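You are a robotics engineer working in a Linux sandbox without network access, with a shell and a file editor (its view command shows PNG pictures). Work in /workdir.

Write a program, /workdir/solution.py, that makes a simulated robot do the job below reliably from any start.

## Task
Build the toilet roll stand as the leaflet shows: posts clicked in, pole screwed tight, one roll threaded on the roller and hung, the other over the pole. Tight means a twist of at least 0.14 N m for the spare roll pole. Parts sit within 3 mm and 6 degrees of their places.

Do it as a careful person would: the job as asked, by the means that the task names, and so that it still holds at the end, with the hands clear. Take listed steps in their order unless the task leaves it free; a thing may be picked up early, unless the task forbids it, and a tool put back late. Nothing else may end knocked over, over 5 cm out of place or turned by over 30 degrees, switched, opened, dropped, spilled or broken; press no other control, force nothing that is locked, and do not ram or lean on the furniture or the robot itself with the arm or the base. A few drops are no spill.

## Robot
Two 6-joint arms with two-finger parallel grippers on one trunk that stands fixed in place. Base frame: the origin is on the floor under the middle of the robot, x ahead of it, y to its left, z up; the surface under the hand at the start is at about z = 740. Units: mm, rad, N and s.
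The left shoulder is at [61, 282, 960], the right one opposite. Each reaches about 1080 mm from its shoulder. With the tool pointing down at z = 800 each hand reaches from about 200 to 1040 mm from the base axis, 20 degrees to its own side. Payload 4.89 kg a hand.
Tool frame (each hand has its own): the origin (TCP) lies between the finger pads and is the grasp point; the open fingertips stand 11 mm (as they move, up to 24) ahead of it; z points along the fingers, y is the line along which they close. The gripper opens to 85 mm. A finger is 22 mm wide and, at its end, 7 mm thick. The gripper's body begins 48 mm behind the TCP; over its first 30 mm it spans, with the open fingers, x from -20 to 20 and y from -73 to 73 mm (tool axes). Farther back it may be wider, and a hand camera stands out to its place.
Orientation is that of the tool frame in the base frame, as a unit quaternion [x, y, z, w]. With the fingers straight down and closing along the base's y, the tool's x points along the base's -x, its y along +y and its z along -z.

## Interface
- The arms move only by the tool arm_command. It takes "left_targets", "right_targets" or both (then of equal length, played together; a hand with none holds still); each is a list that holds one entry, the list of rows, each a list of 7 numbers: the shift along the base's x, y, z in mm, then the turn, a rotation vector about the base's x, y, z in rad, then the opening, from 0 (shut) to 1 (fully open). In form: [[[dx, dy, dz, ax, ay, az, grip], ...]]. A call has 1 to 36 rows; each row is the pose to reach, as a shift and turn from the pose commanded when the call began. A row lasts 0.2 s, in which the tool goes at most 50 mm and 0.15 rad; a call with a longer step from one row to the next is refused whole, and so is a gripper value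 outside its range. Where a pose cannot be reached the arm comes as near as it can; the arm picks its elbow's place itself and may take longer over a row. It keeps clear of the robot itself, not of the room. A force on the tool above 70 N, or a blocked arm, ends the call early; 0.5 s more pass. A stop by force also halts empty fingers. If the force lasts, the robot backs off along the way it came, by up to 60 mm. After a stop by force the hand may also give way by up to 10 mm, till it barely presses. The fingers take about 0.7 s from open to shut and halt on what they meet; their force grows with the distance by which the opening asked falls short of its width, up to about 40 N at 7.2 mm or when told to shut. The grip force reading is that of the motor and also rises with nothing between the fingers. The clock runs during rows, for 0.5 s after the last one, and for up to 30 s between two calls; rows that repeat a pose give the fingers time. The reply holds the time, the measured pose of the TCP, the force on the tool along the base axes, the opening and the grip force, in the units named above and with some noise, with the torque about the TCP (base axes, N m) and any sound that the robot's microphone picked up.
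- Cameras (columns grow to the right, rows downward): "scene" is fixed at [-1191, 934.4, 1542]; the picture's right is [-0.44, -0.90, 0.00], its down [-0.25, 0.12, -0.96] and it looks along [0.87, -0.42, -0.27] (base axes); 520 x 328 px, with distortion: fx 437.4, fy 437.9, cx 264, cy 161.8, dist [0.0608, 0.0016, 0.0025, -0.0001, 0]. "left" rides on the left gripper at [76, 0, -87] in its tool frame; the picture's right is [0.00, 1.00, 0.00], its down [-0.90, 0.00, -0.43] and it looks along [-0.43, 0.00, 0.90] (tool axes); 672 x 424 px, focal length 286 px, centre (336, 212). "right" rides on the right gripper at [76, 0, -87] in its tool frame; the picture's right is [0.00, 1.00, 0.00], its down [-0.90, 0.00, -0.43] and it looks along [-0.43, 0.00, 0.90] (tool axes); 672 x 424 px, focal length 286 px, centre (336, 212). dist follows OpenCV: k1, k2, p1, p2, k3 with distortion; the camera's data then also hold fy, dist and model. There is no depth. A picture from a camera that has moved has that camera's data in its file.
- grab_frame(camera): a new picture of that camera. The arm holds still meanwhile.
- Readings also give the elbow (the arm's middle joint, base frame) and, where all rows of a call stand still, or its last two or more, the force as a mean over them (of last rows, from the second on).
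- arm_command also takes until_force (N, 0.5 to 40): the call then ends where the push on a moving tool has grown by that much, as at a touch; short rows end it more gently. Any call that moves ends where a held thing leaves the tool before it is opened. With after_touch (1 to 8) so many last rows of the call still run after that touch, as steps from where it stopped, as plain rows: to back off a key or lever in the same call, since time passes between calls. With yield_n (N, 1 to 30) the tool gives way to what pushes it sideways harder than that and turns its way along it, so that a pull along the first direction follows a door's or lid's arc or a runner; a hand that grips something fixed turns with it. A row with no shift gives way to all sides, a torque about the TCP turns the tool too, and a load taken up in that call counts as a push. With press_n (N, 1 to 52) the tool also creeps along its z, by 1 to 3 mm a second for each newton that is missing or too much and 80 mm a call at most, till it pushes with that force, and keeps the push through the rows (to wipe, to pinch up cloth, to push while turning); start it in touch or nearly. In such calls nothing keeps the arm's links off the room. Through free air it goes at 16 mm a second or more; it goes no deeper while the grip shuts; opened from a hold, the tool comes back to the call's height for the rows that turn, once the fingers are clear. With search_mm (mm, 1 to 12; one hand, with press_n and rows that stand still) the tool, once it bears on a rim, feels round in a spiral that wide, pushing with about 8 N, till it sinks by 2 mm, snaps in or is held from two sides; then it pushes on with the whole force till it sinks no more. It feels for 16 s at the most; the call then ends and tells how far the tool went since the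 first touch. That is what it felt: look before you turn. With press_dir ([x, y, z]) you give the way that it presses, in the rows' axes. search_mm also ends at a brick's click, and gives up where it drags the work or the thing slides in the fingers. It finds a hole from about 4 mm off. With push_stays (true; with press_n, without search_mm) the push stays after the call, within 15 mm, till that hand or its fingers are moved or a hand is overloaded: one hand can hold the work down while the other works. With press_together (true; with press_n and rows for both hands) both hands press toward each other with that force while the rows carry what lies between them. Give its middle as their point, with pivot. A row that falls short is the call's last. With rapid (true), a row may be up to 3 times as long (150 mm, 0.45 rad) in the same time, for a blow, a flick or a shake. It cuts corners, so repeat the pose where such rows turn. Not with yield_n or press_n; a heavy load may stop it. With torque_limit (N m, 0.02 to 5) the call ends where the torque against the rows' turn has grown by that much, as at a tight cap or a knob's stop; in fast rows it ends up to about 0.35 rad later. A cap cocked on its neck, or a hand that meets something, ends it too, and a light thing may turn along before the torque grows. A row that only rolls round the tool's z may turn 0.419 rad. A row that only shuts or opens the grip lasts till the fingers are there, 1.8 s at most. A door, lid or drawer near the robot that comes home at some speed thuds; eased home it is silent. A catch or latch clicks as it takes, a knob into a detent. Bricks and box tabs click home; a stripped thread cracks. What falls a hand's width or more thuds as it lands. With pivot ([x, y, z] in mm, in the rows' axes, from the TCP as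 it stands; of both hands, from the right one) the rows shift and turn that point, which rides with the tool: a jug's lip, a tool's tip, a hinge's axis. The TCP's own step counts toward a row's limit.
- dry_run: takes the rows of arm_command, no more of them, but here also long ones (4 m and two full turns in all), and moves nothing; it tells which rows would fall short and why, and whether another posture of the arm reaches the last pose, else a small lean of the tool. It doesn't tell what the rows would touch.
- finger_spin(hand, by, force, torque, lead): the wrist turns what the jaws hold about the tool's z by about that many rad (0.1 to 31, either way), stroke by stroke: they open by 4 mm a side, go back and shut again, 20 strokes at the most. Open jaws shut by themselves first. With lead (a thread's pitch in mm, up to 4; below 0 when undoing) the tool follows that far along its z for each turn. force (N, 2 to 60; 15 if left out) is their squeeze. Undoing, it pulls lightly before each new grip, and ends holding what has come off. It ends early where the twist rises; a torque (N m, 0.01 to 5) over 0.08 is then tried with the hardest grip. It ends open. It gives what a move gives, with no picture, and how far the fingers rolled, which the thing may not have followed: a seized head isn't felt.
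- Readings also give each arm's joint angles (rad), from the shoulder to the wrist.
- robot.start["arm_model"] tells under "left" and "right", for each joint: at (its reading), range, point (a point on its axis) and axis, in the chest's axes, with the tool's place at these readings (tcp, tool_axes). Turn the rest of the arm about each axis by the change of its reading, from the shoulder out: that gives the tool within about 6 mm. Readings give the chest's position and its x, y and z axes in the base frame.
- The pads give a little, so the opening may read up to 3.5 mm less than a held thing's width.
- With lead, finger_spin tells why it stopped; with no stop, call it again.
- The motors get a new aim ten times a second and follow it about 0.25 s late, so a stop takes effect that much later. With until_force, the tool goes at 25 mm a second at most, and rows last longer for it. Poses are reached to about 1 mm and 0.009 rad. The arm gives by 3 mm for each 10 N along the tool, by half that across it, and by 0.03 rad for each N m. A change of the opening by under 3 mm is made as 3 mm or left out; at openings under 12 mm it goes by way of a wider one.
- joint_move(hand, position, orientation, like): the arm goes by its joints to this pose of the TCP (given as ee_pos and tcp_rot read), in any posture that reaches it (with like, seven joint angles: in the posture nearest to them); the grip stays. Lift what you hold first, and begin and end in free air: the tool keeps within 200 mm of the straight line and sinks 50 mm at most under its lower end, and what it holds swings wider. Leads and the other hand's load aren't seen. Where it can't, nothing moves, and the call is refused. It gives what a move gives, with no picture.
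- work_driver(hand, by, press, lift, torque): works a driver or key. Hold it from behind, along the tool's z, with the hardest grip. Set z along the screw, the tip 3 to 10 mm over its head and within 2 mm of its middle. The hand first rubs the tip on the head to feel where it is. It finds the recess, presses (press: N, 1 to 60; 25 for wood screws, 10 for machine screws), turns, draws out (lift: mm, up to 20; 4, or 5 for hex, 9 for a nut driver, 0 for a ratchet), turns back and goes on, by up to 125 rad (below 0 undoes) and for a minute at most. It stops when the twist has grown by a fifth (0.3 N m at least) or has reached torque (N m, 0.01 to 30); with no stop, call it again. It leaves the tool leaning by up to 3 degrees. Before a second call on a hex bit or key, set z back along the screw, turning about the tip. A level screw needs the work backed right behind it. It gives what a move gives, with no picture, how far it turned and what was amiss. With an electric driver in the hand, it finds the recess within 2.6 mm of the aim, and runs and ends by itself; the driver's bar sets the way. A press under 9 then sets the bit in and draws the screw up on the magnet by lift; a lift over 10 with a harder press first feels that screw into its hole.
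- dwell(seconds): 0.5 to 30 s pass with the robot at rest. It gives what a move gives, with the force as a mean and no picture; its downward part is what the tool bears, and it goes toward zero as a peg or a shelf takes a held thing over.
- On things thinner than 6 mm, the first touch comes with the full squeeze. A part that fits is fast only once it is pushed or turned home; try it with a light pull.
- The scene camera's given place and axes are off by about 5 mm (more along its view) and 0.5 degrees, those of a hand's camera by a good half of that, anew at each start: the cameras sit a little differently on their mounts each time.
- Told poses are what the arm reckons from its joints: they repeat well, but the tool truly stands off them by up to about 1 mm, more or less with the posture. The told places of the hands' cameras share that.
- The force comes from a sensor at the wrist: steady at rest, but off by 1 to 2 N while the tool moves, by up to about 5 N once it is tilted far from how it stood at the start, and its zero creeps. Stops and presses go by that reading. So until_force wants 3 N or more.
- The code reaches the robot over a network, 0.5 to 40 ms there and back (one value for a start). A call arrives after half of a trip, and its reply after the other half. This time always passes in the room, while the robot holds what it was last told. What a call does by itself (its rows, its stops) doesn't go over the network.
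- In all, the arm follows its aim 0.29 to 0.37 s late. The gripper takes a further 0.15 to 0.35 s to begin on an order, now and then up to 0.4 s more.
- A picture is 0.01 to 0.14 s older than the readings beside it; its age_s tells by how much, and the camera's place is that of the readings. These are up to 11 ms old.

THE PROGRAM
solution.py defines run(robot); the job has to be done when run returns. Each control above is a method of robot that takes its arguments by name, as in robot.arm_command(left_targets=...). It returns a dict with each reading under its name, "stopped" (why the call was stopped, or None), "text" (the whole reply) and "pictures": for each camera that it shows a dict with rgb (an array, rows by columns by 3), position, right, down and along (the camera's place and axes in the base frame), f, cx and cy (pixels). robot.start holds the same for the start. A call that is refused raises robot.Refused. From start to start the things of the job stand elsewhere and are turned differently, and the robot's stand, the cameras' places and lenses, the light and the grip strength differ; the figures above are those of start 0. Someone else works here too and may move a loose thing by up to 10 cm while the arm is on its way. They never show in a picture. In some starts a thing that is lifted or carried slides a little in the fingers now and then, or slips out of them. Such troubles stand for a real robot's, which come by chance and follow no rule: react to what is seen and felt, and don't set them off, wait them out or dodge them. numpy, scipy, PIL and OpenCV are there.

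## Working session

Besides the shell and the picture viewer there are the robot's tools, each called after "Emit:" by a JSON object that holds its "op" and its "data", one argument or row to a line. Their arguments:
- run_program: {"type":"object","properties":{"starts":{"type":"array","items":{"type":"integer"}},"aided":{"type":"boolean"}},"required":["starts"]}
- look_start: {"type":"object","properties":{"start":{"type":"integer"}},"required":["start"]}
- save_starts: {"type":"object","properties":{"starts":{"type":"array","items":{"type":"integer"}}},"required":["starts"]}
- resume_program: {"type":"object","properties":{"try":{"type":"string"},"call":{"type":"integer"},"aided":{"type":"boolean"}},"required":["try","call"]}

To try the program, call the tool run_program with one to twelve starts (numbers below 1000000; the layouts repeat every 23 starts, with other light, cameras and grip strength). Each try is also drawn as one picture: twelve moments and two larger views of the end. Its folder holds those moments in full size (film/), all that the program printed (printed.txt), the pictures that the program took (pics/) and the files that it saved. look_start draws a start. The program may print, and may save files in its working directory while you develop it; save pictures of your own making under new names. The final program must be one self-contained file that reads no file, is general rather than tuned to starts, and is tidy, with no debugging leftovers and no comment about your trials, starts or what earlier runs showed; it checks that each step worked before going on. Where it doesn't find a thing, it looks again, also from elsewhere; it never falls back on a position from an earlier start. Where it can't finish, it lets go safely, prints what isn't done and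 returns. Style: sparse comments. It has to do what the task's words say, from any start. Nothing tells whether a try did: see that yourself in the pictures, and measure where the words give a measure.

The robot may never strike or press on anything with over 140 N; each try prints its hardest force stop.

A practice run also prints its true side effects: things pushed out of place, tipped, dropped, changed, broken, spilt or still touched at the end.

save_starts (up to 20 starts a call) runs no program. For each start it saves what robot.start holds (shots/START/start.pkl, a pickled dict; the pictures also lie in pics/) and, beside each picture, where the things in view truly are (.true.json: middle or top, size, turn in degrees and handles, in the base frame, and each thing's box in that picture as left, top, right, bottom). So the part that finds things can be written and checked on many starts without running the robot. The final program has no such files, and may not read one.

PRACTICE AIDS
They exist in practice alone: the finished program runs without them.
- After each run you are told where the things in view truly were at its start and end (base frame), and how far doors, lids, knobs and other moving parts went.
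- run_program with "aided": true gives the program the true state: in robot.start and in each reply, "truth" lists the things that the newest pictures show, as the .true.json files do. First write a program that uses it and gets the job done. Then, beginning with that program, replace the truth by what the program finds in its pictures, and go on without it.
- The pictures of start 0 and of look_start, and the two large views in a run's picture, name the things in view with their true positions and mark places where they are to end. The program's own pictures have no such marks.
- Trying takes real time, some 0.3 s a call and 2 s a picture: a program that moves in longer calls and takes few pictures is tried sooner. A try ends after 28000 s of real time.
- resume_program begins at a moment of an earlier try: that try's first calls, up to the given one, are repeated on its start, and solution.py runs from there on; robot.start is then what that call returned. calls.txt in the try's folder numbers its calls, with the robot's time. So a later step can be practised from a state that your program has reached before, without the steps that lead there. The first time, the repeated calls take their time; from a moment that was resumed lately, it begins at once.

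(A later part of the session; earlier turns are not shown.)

View /workdir/v/a.png

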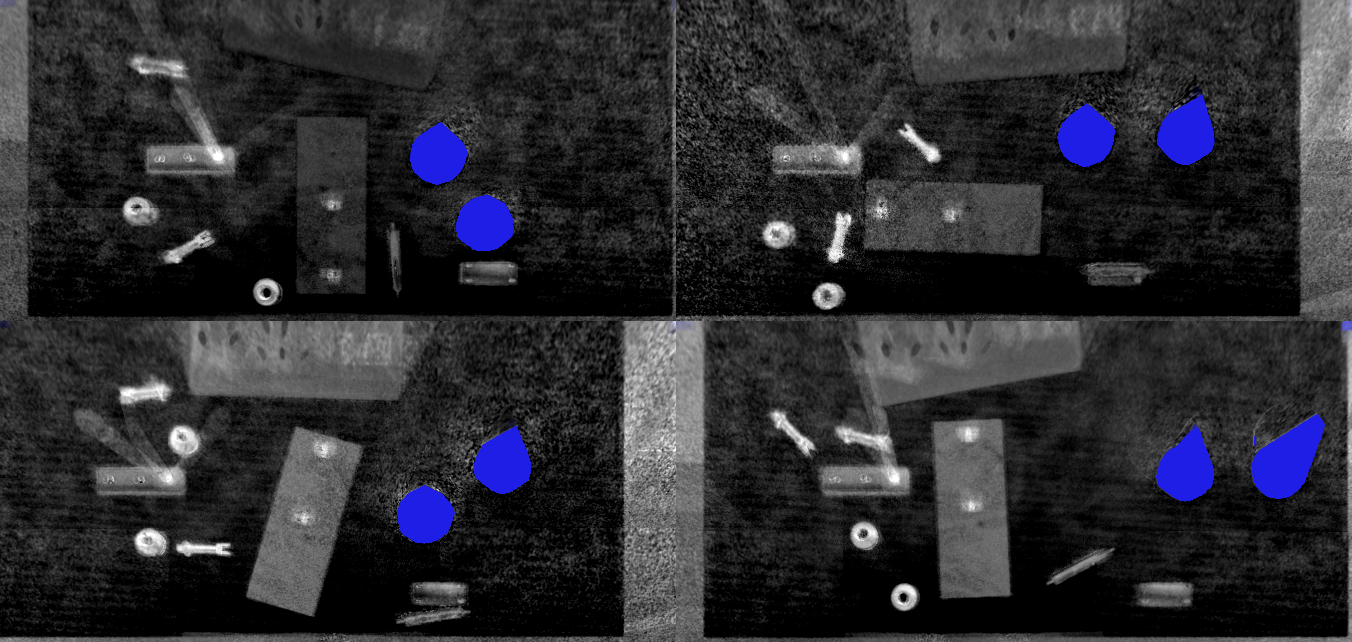

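```bash
cd /workdir && ls -la . src tools runs | head -100 && wc -l src/*.py
```

```text
.:
total 100
drwxr-xr-x  9 agent agent  4096 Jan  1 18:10 .
drwxr-xr-x 22 root  root   4096 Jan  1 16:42 ..
drwxr-xr-x  2 agent agent  4096 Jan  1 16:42 pics
drwxr-xr-x 30 agent agent  4096 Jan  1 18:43 runs
drwxr-xr-x 25 agent agent  4096 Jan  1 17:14 shots
-rw-r--r--  1 agent agent 54144 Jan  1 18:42 solution.py
drwxr-xr-x  2 agent agent  4096 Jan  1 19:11 src
drwxr-xr-x  3 agent agent  4096 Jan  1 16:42 start0
drwxr-xr-x  2 agent agent  4096 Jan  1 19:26 tools
drwxr-xr-x  2 agent agent  4096 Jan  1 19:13 v

runs:
total 120
drwxr-xr-x 30 agent agent 4096 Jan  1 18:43 .
drwxr-xr-x  9 agent agent 4096 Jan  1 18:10 ..
drwxr-xr-x  3 agent agent 4096 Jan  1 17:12 002_start1
drwxr-xr-x  4 agent agent 4096 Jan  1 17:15 004_start1
drwxr-xr-x  4 agent agent 4096 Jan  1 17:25 005_start9
drwxr-xr-x  4 agent agent 4096 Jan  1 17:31 006_start9
drwxr-xr-x  4 agent agent 4096 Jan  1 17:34 007_start9
drwxr-xr-x  4 agent agent 4096 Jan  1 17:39 008_start17
drwxr-xr-x  4 agent agent 4096 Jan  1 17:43 009_start17
drwxr-xr-x  4 agent agent 4096 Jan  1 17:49 010_start17
drwxr-xr-x  4 agent agent 4096 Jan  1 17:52 011_start17
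drwxr-xr-x  4 agent agent 4096 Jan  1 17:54 012_start17
drwxr-xr-x  4 agent agent 4096 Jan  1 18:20 013_start10
drwxr-xr-x  4 agent agent 4096 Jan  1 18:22 013_start3
drwxr-xr-x  4 agent agent 4096 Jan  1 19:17 014_start10
drwxr-xr-x  4 agent agent 4096 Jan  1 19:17 014_start2
drwxr-xr-x  4 agent agent 4096 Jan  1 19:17 014_start3
drwxr-xr-x  4 agent agent 4096 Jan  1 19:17 014_start9
drwxr-xr-x  4 agent agent 4096 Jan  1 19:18 015_start23
drwxr-xr-x  4 agent agent 4096 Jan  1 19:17 015_start27
drwxr-xr-x  4 agent agent 4096 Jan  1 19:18 015_start28
drwxr-xr-x  4 agent agent 4096 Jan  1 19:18 015_start29
drwxr-xr-x  4 agent agent 4096 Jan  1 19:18 015_start30
drwxr-xr-x  4 agent agent 4096 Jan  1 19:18 015_start31
drwxr-xr-x  4 agent agent 4096 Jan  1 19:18 015_start35
drwxr-xr-x  4 agent agent 4096 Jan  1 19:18 015_start37
drwxr-xr-x  4 agent agent 4096 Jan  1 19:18 015_start38
drwxr-xr-x  4 agent agent 4096 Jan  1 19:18 015_start40
drwxr-xr-x  4 agent agent 4096 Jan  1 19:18 015_start44
drwxr-xr-x  4 agent agent 4096 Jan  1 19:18 015_start45

src:
total 92
drwxr-xr-x 2 agent agent  4096 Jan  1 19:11 .
drwxr-xr-x 9 agent agent  4096 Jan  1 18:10 ..
-rw-r--r-- 1 agent agent 22097 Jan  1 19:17 a_geom.py
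-rw-r--r-- 1 agent agent  2262 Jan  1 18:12 b_arms.py
-rw-r--r-- 1 agent agent 17827 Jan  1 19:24 c_vision.py
-rw-r--r-- 1 agent agent 25908 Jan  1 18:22 d_job.py
-rw-r--r-- 1 agent agent  6771 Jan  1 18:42 dev_truth.py

tools:
total 96
drwxr-xr-x 2 agent agent 4096 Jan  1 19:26 .
drwxr-xr-x 9 agent agent 4096 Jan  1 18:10 ..
-rw-r--r-- 1 agent agent 3127 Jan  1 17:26 ba.py
-rw-r--r-- 1 agent agent 3128 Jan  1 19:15 dims.py
-rw-r--r-- 1 agent agent 4237 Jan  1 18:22 dry.py
-rw-r--r-- 1 agent agent  200 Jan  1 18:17 dryall.sh
-rw-r--r-- 1 agent agent 4620 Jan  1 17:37 lib0.py
-rw-r--r-- 1 agent agent 2618 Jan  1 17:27 meas.py
-rw-r--r-- 1 agent agent  503 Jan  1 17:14 mont.py
-rw-r--r-- 1 agent agent  657 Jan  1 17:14 ov.py
-rw-r--r-- 1 agent agent 1108 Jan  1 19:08 show.py
-rw-r--r-- 1 agent agent  366 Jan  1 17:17 t1.py
-rw-r--r-- 1 agent agent 1090 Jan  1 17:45 t2.py
-rw-r--r-- 1 agent agent  809 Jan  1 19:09 t3.py
-rw-r--r-- 1 agent agent  853 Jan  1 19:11 t4.py
-rw-r--r-- 1 agent agent  956 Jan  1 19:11 t5.py
-rw-r--r-- 1 agent agent  832 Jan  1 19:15 t6.py
-rw-r--r-- 1 agent agent  780 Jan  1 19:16 t7.py
-rw-r--r-- 1 agent agent 1608 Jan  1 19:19 t8.py
-rw-r--r-- 1 agent agent  340 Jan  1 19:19 t8.sh
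-rw-r--r-- 1 agent agent  478 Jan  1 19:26 t9.py
-rw-r--r-- 1 agent agent 2162 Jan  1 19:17 vl.py
  513 src/a_geom.py
   55 src/b_arms.py
  330 src/c_vision.py
  529 src/d_job.py
  107 src/dev_truth.py
 1534 total
```

```bash
cd /workdir && cat src/a_geom.py
```

```text
"""Builds the toilet roll stand: rosettes, posts, pole, hung roll, spare roll. Units: mm, rad, N."""
import functools
import itertools
from collections import namedtuple

import cv2
import numpy as np
from scipy import ndimage
from scipy.spatial.transform import Rotation

X, Y, Z = np.eye(3)
DEG = np.pi / 180
TABLE = 740.0
SIDE = {'left': 1.0, 'right': -1.0}


class Setback(Exception):
    """A step did not work out and may be tried again."""


# ---------------------------------------------------------------- poses

def unit(v):
    return v / np.maximum(np.linalg.norm(v, axis=-1, keepdims=True), 1e-9)


def heading(angle):
    return np.array([np.cos(angle), np.sin(angle), 0.0])


def bearing(v):
    return np.arctan2(v[1], v[0])


def turn(rotvec):
    return Rotation.from_rotvec(rotvec).as_matrix()


def rotvec(R):
    return Rotation.from_matrix(R).as_rotvec()


def frame(z, x):
    z = unit(z)
    x = unit(x - z * (x @ z))
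    return np.c_[x, np.cross(z, x), z]


def pose(p=(0, 0, 0), R=np.eye(3)):
    T = np.eye(4)
    T[:3, :3], T[:3, 3] = R, p
    return T


def shifted(T, d):
    T = np.array(T)
    T[..., :3, 3] += d
    return T


def backed(T, distance):
    return shifted(T, -distance * T[..., :3, 2])


def turned(T, rv, about):
    return shifted(pose(R=turn(rv)) @ shifted(T, -about), about)


def to_world(T, points):
    return points @ np.swapaxes(T[..., :3, :3], -1, -2) + T[..., None, :3, 3]


def to_local(T, points):
    return (points - T[:3, 3]) @ T[:3, :3]


def gap(A, B):
    """Distance and angle between two poses."""
    return np.linalg.norm(A[:3, 3] - B[:3, 3]), np.linalg.norm(rotvec(A[:3, :3] @ B[:3, :3].T))


def line(A, B, step=20.0, angle_step=0.1, winding=0):
    """Poses after A up to B. The turn about the vertical is kept apart, so that level things stay level."""
    D = B[:3, :3] @ A[:3, :3].T
    yaw = np.arctan2(D[1, 0] - D[0, 1], D[0, 0] + D[1, 1]) + 2 * np.pi * winding
    lean = rotvec(turn(-yaw * Z) @ D)
    way = B[:3, 3] - A[:3, 3]
    count = int(np.ceil(max(np.linalg.norm(way) / step, np.hypot(yaw, np.linalg.norm(lean)) / angle_step, 1)))
    t = np.arange(1, count + 1)[:, None] / count
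    poses = np.tile(A, (count, 1, 1))
    poses[:, :3, :3] = turn(t * yaw * Z) @ turn(t * lean) @ A[:3, :3]
    poses[:, :3, 3] += t * way
    return poses


# ---------------------------------------------------------------- shapes

def outside(excess):
    return np.linalg.norm(np.maximum(excess, 0), axis=-1) + np.minimum(excess.max(axis=-1), 0)


def spaced(a, b, step):
    return np.linspace(a, b, int(np.ceil(np.linalg.norm(np.subtract(b, a)) / step)) + 1)


def segment(a, b, step):
    """Points along an edge, clear of its ends, each with the edge's direction."""
    stops = spaced(a, b, step)
    return np.c_[(stops[1:] + stops[:-1]) / 2, np.tile(unit(np.subtract(b, a)), (len(stops) - 1, 1))]


def circle(centre, radius, step, axes=np.eye(3)):
    """Points on a circle, each with its tangent."""
    a = np.linspace(0, 2 * np.pi, 4 * int(np.ceil(np.pi / 2 * radius / step)), endpoint=False)
    outward = np.c_[np.cos(a), np.sin(a), 0 * a] @ axes.T
    return np.c_[centre + radius * outward, np.cross(axes[:, 2], outward)]


class Box:
    """A block; with `wall`, one that is open at the top."""

    def __init__(self, xs, ys, zs, wall=0.0):
        self.lo, self.hi = np.array([sorted(xs), sorted(ys), sorted(zs)], float).T
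        self.wall = wall

    def distance(self, p):
        return outside(np.maximum(self.lo - p, p - self.hi))

    def skin(self, step):
        grid = np.stack(np.meshgrid(*[spaced(a, b, step) for a, b in zip(self.lo, self.hi)]), -1).reshape(-1, 3)
        return grid[self.distance(grid) > -1e-6]

    def edges(self, eye, step):
        corners = np.array(list(itertools.product(*zip(self.lo, self.hi))))
        pairs = [(a, b) for a, b in itertools.combinations(corners, 2) if (a != b).sum() == 1]
        if self.wall:
            inner = corners[1::2] + self.wall * np.array([[1, 1, 0], [1, -1, 0], [-1, 1, 0], [-1, -1, 0]])
            pairs += [(inner[i], inner[k]) for i, k in ((0, 1), (1, 3), (3, 2), (2, 0))]
        return [segment(a, b, step) for a, b in pairs]


class Round:
    """A turned part along z, given by (z, radius) pairs."""

    def __init__(self, *profile, bore=0.0, x=0.0):
        self.profile, self.bore, self.axis = profile, bore, x * X
        self.zs, self.radii = np.array(profile, float).T

    def distance(self, p):
        rho = np.hypot(p[..., 0] - self.axis[0], p[..., 1])
        across = rho - np.interp(p[..., 2], self.zs, self.radii)
        if self.bore:
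            across = np.maximum(across, self.bore - rho)
        return outside(np.stack([across, np.maximum(self.zs[0] - p[..., 2], p[..., 2] - self.zs[-1])], -1))

    def skin(self, step):
        rings = [ring for a, b in zip(self.profile, self.profile[1:]) for ring in spaced(a, b, step)[1:]]
        rings += [(z, r) for z, outer in (self.profile[0], self.profile[-1]) for r in spaced(self.bore, outer, step)]
        return np.vstack([circle(self.axis + z * Z, r, step)[:, :3] for z, r in rings])

    def edges(self, eye, step):
        rings = [*self.profile, (self.zs[0], self.bore), (self.zs[-1], self.bore)]
        found, way = [circle(self.axis + z * Z, r, step) for z, r in rings], eye - self.axis
        for (z0, r0), (z1, r1) in zip(self.profile, self.profile[1:]):
            cosine = (r0 + (r1 - r0) * (way[2] - z0) / (z1 - z0)) / np.hypot(*way[:2])
            for sign in (1, -1) if abs(cosine) < 1 else ():
                side = heading(bearing(way) + sign * np.arccos(cosine))
                found.append(segment(self.axis + z0 * Z + r0 * side, self.axis + z1 * Z + r1 * side, step))
        return found


class Ball:
    def __init__(self, z, radius):
        self.centre, self.radius = z * Z, radius

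    def distance(self, p):
        return np.linalg.norm(p - self.centre, axis=-1) - self.radius

    def skin(self, step):
        return self.centre + self.radius * unit(Box((-9, 9), (-9, 9), (-9, 9)).skin(step))

    def edges(self, eye, step):
        way = eye - self.centre
        ratio = self.radius / np.linalg.norm(way)
        axes = frame(way, np.cross(way, X + 0.3 * Y))
        return [circle(self.centre + ratio ** 2 * way, self.radius * np.sqrt(1 - ratio ** 2), step, axes)]


BASE_TOP = TABLE + 20
SOCKETS, STUD = (-138.0, -2.0), 100.0
SOCKET_TOP, STUD_TOP, POST_SEAT, ROLLER_SEAT = 18.0, 14.0, 53.0, 90.0
POLE_HEIGHT, BALL = 154.0, 13.5
ROLL_RADIUS, ROLL_HALF, CORE, BARREL = 54.0, 51.0, 20.5, 11.5
POST_DIP = 6 * DEG

# Each part's z is its axis; the base's x points to its stud.
SHAPES = {
    'base': [Box((-175, 175), (-70, 70), (-17.5, 0)), Round((0, 3.3), (STUD_TOP, 3.3), x=STUD)]
            + [Box((x - 8, x + 8), (-10.3, 10.3), (0, SOCKET_TOP), wall=2.8) for x in SOCKETS],
    'rosette': [Round((0, 27), (7.4, 27), (16, 17), bore=14)],
    'post': [Box((-4.7, 4.7), (-7, 7), (-50.7, -36)), Round((-36, 15), (-32.4, 15), (-27.6, 8), (24.4, 8)),
             Box((-5.6, 5.6), (-10.5, 10.5), (24.4, 32.5))]
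            + [Box((-5.6, 5.6), (5 * side, 11 * side), (32.5, 50.5)) for side in (1, -1)],
    'pole': [Round((0, 11.2), (127.5, 11.2)), Ball(POLE_HEIGHT - BALL, BALL)],
    'roller': [Round((-60, BARREL), (60, BARREL)), Round((-76, 3), (-60, 3)), Round((60, 3), (76, 3))],
    'roll': [Round((-ROLL_HALF, 54.5), (-48, 55), (48, 55), (ROLL_HALF, 54.5), bore=CORE)],
    'rack': [Box((-85, 85), (-24, 24), (0, 19))],
    'rest': [Box((-50, 50), (-22, 22), (0, 7))]
            + [Box((40 * a, 49 * a), (14 * b, 20 * b), (7, 18)) for a in (1, -1) for b in (1, -1)],
    'leaflet': [Box((0, 1), (-210, 210), (0, 297))],
}
SKINS = {kind: np.vstack([solid.skin(14.0) for solid in solids]) for kind, solids in SHAPES.items()}


class Thing:
    def __init__(self, kind, T):
        self.kind, self.T, self.solids, self.skin = kind, T, SHAPES[kind], SKINS[kind]
        self.size = np.linalg.norm(self.skin, axis=1).max()
        self.fitted = False

    @property
    def at(self):
        return self.T[:3, 3]

    @property
    def axis(self):
        return self.T[:3, 2]

    @property
    def middle(self):
        return self.at + self.axis * {'pole': POLE_HEIGHT / 2, 'rosette': 8}.get(self.kind, 0)

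    @property
    def lying(self):
        return abs(self.axis[2]) < 0.7

    @property
    def surface(self):
        return to_world(self.T, self.skin)

    def distance(self, points):
        local = to_local(self.T, points)
        return np.min([solid.distance(local) for solid in self.solids], axis=0)


def alike(kind, T):
    """All poses in which a part looks as it does at T."""
    count = 2 if kind == 'post' else 24
    spins = [pose(R=turn(a * Z)) for a in np.arange(count) * 2 * np.pi / count]
    flips = [pose(), pose(R=turn(np.pi * X))] if kind in ('roll', 'roller') else [pose()]
    return np.array([T @ flip @ spin for flip in flips for spin in spins])


def resting(kind, xy, yaw=0.0, toppled=False, level=TABLE):
    """The pose of a thing at rest. Toppled, a rosette is upside down and other parts lie along yaw."""
    if kind in ('post', 'roller') or (toppled and kind in ('pole', 'roll')):
        height = {'post': 11.3, 'pole': 11.0, 'roller': BARREL, 'roll': 54.5}[kind]
        rise = {'post': -np.tan(POST_DIP), 'pole': (BALL - 11) / 140}.get(kind, 0.0)
        R = frame(heading(yaw) + rise * Z, Z)
        return pose([*xy, level + height] - (kind == 'pole') * POLE_HEIGHT / 2 * heading(yaw), R)
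    height = {'base': BASE_TOP - TABLE, 'roll': ROLL_HALF, 'rosette': 16 * toppled, 'leaflet': 5}.get(kind, 0)
    lean = {'rosette': np.pi * toppled, 'leaflet': 30 * DEG}.get(kind, 0)
    return pose([*xy, level + height], turn(yaw * Z) @ turn(lean * Y))


def distance_to(points, things, within=60.0):
    """The distance of each point from the nearest thing, cut off at `within`."""
    d = np.full(points.shape[:-1], within, float)
    for thing in things:
        near = np.linalg.norm(points - thing.at, axis=-1) < thing.size + within
        if near.any():
            d[near] = np.minimum(d[near], thing.distance(points[near]))
    return d


# ---------------------------------------------------------------- the arm

def shoulder(hand):
    return np.array([60.0, 420.0 * SIDE[hand], 960.0])


def posture(hand, T):
    """For tool poses: the slack to the nearest joint limit, the last joint's angle and balls around the links."""
    side, z = SIDE[hand], T[:, :3, 2]
    wrist = T[:, :3, 3] - 242 * z - shoulder(hand)
    radius = np.maximum(np.hypot(wrist[:, 0], wrist[:, 1]), 140)
    swing = np.arctan2(wrist[:, 1], wrist[:, 0]) + side * np.arcsin(132.7 / radius)
    out = np.c_[np.cos(swing), np.sin(swing), 0 * swing]
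    across = np.cross(Z, out)
    link = np.cross(z, across)
    spread, link = np.linalg.norm(link, axis=1), unit(link)
    inner = wrist - 100 * link
    u, v = (inner * out).sum(1), inner[:, 2]
    bend = np.arccos(np.clip((u * u + v * v - 425 ** 2 - 392 ** 2) / (2 * 425 * 392), -1, 1))
    lift = np.arctan2(u, v) - np.arctan2(392 * np.sin(bend), 425 + 392 * np.cos(bend))
    pitch = lift + bend + np.arctan2(link[:, 2], (link * out).sum(1))
    spin = np.arctan2((T[:, :3, 1] * link).sum(1), -(T[:, :3, 0] * link).sum(1))
    slack = np.min([bend - 0.22, 2.6 - bend, 3.0 - abs(spin), spread - 0.3, 4.6 - pitch, pitch + 1.0,
                    1.0 - abs(swing), lift + 1.0], axis=0)
    forearm = u[:, None] * out + v[:, None] * Z
    elbow = 425 * (np.sin(lift)[:, None] * out + np.cos(lift)[:, None] * Z)
    balls = [wrist, inner, (inner + forearm) / 2] + [forearm + t * (elbow - forearm) for t in (0, 0.15, 0.3, 0.5)]
    return slack, spin, np.stack(balls, 1) + shoulder(hand)


LINK_RADIUS = 68.0


def fingertip(width):
    """How far the fingertips stand ahead of the TCP."""
    return np.sqrt(57.15 ** 2 - (width / 2 - 4.9) ** 2) - 32.04


def hand_balls(width):
    """Points and radii, in the tool frame, that cover the hand."""
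    tip, pad, knuckle = fingertip(width), width / 2, 63 + width / 8.5
    half = [(x, pad + y, tip - back, 0) for x in (-11, 0, 11)
            for back, thick in ((0, 7), (10, 14), (19, 14), (28, 14), (37, 16)) for y in (0, thick)]
    for x in (-12, 12):
        half += [(x, y, tip - 54, 8) for y in (pad + 10, pad + 24)]
        half += [(x, (pad + 16 + knuckle) / 2, tip / 2 - 55, 8), (x, knuckle - 8, -56, 9), (x, knuckle - 8, -74, 9)]
    half += [(0, 12, -68, 22), (0, 36, -68, 22), (-42, 14, -102, 24)]
    middle = [(0, 0, z, 47) for z in (-105, -135, -165, -195)] + [(76, 0, -94, 24), (55, 0, -110, 22)]
    balls = np.vstack([half, np.array(half) * [1, -1, 1, 1], middle])
    return balls[:, :3], balls[:, 3]


def clearance(hand, poses, width, things, load=None, floor=TABLE):
    """For each tool pose, how far hand, arm and load stay off the floor and the things; below 0 if out of reach."""
    slack, _, links = posture(hand, poses)
    points, radii = hand_balls(width)
    if load is not None:
        points, radii = np.vstack([points, load]), np.r_[radii, np.zeros(len(load))]
    points = np.concatenate([to_world(poses, points), links], axis=1)
    radii = np.r_[radii, np.full(links.shape[1], LINK_RADIUS)]
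    room = np.minimum(distance_to(points, things, LINK_RADIUS + 40), points[..., 2] - floor) - radii
    return np.where(slack > 0, room.min(axis=1), -100.0)


def route(hand, start, goal, width, things, load=None):
    """A free path as a list of (pose, winding), or None. It keeps a wide berth except close to its ends."""
    ends = np.array([start, goal])
    at_ends = clearance(hand, ends, width, things, load) - 1

    def link(A, B):
        for winding in (0, 1, -1) if gap(A, B)[1] > 0.05 else (0,):
            leg = line(A, B, winding=winding)
            slack, spin, _ = posture(hand, np.concatenate([[A], leg]))
            if slack[1:].min() > 0 and abs(np.diff(spin)).max() < 1:
                away = np.linalg.norm(leg[:, None, :3, 3] - ends[:, :3, 3], axis=-1)
                wanted = np.minimum((at_ends + 0.12 * away).min(axis=1), 16)
                return winding if (clearance(hand, leg, width, things, load) >= wanted).all() else None
        return None

    def shortened(stops):
        legs, i = [], 0
        while i < len(stops) - 1:
            tried = ((j, link(stops[i], stops[j])) for j in range(len(stops) - 1, i, -1))
            i, winding = next((pair for pair in tried if pair[1] is not None), (0, None))
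            if winding is None:
                return None
            legs.append((stops[i], winding))
        return legs

    for height in (0, 860, 900, 950, 1000, 1060, 1130):
        legs = shortened([start] + [shifted(T, (height - T[2, 3]) * Z) for T in ends if T[2, 3] < height] + [goal])
        if legs:
            return legs
    chance, trees = np.random.default_rng(1), ([[start]], [[goal]])
    for attempt in range(1500):
        side = attempt % 2
        branch = trees[side][int(len(trees[side]) * chance.random() ** 2)]
        tip = branch[-1]
        way = chance.normal(0, 60, 3) + 50 * Z + 40 * unit(shoulder(hand) - tip[:3, 3])
        node = shifted(turned(tip, chance.choice([0, 1]) * chance.normal(0, 0.7) * Z, tip[:3, 3]), way)
        if link(tip, node) is not None:
            trees[side].append(branch + [node])
            for other in trees[1 - side][-3:] + trees[1 - side][:1]:
                if link(node, other[-1]) is not None:
                    legs = shortened((branch + [node] + other[::-1])[::1 - 2 * side])
                    if legs:
                        return legs
    return None


# ---------------------------------------------------------------- grips

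STAND_OFF, LIFT, RETREAT = 75.0, 25.0, 50.0

# G: the tool in the part's frame once shut. twist: how far shutting turns the part about the vertical.
Grip = namedtuple('Grip', 'G width opening cost twist', defaults=(0.0,))
Plan = namedtuple('Plan', 'hand grip goal cost')


def leaning(corner, up, toward, tilt, width, camera_ahead):
    """The tool pose whose fingers lean `toward`, tilted from -up, with their lowest corner at `corner`."""
    z = toward * np.sin(tilt) - up * np.cos(tilt)
    ahead = toward * np.cos(tilt) + up * np.sin(tilt)
    return pose(corner + 11 * ahead - fingertip(width) * z, frame(z, ahead if camera_ahead else -ahead))


def lead(tilt, depth):
    """How far the middle of the pads' sunk part lies ahead of their lowest corner."""
    return min(11.0, depth / np.tan(2 * tilt + 1e-6))


def around(count):
    return [heading(a) for a in np.arange(count) * 2 * np.pi / count]


def rosette_grips():
    return [Grip(leaning(1.8 * Z - lead(tilt, 3) * way, Z, way, tilt, 54, ahead), 54, opening,
                 tilt + 0.3 * ahead + (opening < 70) * 0.5)
            for tilt in np.array([0, 25, 38, 50]) * DEG for way in around(24) for ahead in (False, True)
            for opening in (76, 65)]


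def post_grips():
    return [Grip(leaning(Z - 7.5 * X, X, -Z, tilt * DEG, 16, True), 16, opening, cost + (opening < 30) * 0.5)
            for tilt, cost in ((45, 0), (38, 0.3), (53, 0.4)) for opening in (38, 27)]


def roller_grips():
    return [Grip(leaning(63.5 * end * Z - 8.1 * X, X, -end * Z, 12 * DEG, 23, False), 23, opening, (opening < 40) * 0.5)
            for end in (1, -1) for opening in (45, 35)]


def pole_grips(pole):
    if pole.axis[2] < 0.7:
        return [Grip(leaning(96 * Z - 7.5 * X, X, -Z, tilt * DEG, 22, True), 22, 44, cost)
                for tilt, cost in ((45, 0), (55, 0.3))]
    return ([Grip(leaning(123 * Z - 11 * way, Z, way, 0, 27, False), 27, 50, 0) for way in around(24)]
            + [Grip(leaning(84 * Z - 3 * way, Z, way, tilt, 22, False), 22, 50, tilt + 1)
               for tilt in np.array([32, 45]) * DEG for way in around(24)])


def roll_grips(leans=((0, 22), (22, 20), (36, 17), (48, 13))):
    """One finger in the core and one outside; leans holds each tilt with the depth that fits it."""
    grips = []
    for tilt, depth in leans:
        slope = np.tan(tilt * DEG + 1e-6)
        behind, before = depth * slope, min(22 * np.cos(tilt * DEG), depth / slope)
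        inner = np.sqrt(CORE ** 2 - ((behind + before) / 2) ** 2)
        width = ROLL_RADIUS - inner - 2.6
        for up, side, sense, ahead in itertools.product((Z, -Z), around(24), (1, -1), (False, True)):
            way = sense * np.cross(Z, side)
            corner = (ROLL_HALF - depth) * up + (inner + ROLL_RADIUS) / 2 * side - (before - behind) / 2 * way
            G = leaning(corner, up, way, tilt * DEG, width, ahead)
            grips.append(Grip(G, width, width + 15, tilt * DEG + 0.3 * ahead + 2 * (tilt > 40)))
    return grips


def rod_grips(rod):
    """Grips for merely moving a lying post, pole or roller; askew ones turn it as they shut."""
    width, station = {'post': (16, -2), 'pole': (22, 70), 'roller': (23, 0)}[rod.kind]
    point = (rod.at + station * rod.axis) * [1, 1, 0] + (TABLE + 3.3) * Z
    point[2] = max(point[2], (rod.at + station * rod.axis)[2] - 8.5)
    grips = []
    for tilt, twist, sense, ahead in itertools.product(np.array([0, 25, 40, 52]) * DEG, (0, 15, -15, 30, -30, 42, -42),
                                                       (1, -1), (False, True)):
        way = sense * heading(bearing(rod.axis) + twist * DEG)
        tool = leaning(point - lead(tilt, 8) * way, Z, way, tilt, width, ahead)
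        G = np.linalg.inv(turned(rod.T, twist * DEG * Z, tool_grip_point(tool, width))) @ tool
        for extra, cost in ((22, 0), (12, 0.5)):
            grips.append(Grip(G, width, width + extra + 0.7 * abs(twist), tilt + abs(twist) / 15 + cost, twist * DEG))
    return grips


def tool_grip_point(tool, width):
    return tool[:3, 3] + (fingertip(width) - 9) * tool[:3, 2]


def grip_pose(T, grip):
    tool = T @ grip.G
    return turned(tool, grip.twist * Z, tool_grip_point(tool, grip.width)) if grip.twist else tool


def strain(slack):
    return np.where(slack > 0.05, 4 * np.maximum(0.5 - slack, 0), np.inf)


def plan_move(part, grips, goals, rise, others, hands=SIDE, extra=None):
    """The best hand, grip and goal for taking the part and lowering it from `rise` above a goal, or None."""
    picks = np.array([grip_pose(part.T, grip) for grip in grips])
    options = []
    for hand in hands:
        slack = np.min([posture(hand, T)[0] for T in (picks, backed(picks, STAND_OFF), shifted(picks, LIFT * Z))], 0)
        costs = strain(slack) + [grip.cost for grip in grips]
        for i in np.flatnonzero(np.isfinite(costs) & (abs(picks[:, 2, 1]) < 0.12) & (picks[:, 2, 2] < -0.3)):
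            places = goals @ grips[i].G
            level = np.flatnonzero((abs(places[:, 2, 1]) < 0.12) & (places[:, 2, 2] < -0.3))
            places = places[level]
            slack = np.minimum(posture(hand, places)[0], posture(hand, shifted(places, rise * Z))[0])
            options += [(costs[i] + cost, hand, i, k) for k, cost in zip(level, strain(slack)) if np.isfinite(cost)]
    options.sort()
    pick_room, best = {}, None
    for cost, hand, i, k in options:
        if best and cost >= best.cost:
            break
        grip, place = grips[i], goals[k] @ grips[i].G
        if (hand, i) not in pick_room:
            way_in = np.array([backed(picks[i], d) for d in (0, 20, 45, STAND_OFF)] + [shifted(picks[i], LIFT * Z)])
            snug = clearance(hand, way_in[:2], grip.opening, [part]).min() < 0.8
            pick_room[hand, i] = -1 if snug else clearance(hand, way_in, grip.opening, others, floor=0).min()
        room = pick_room[hand, i]
        if room > 3:
            way_out = np.array([shifted(place, d * Z) for d in (6, rise)] + [backed(place, d) for d in (20, RETREAT)])
            if clearance(hand, way_out, grip.width + 14, []).min() > 1:
                room = min(room, clearance(hand, way_out, grip.width + 14, others, floor=0).min() + 3)
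                cost += max(0, 14 - room) / 8
                if room > 3 and (not best or cost < best.cost) and (not extra or extra(hand, grip)):
                    best = Plan(hand, grip, goals[k], cost)
    return best
```

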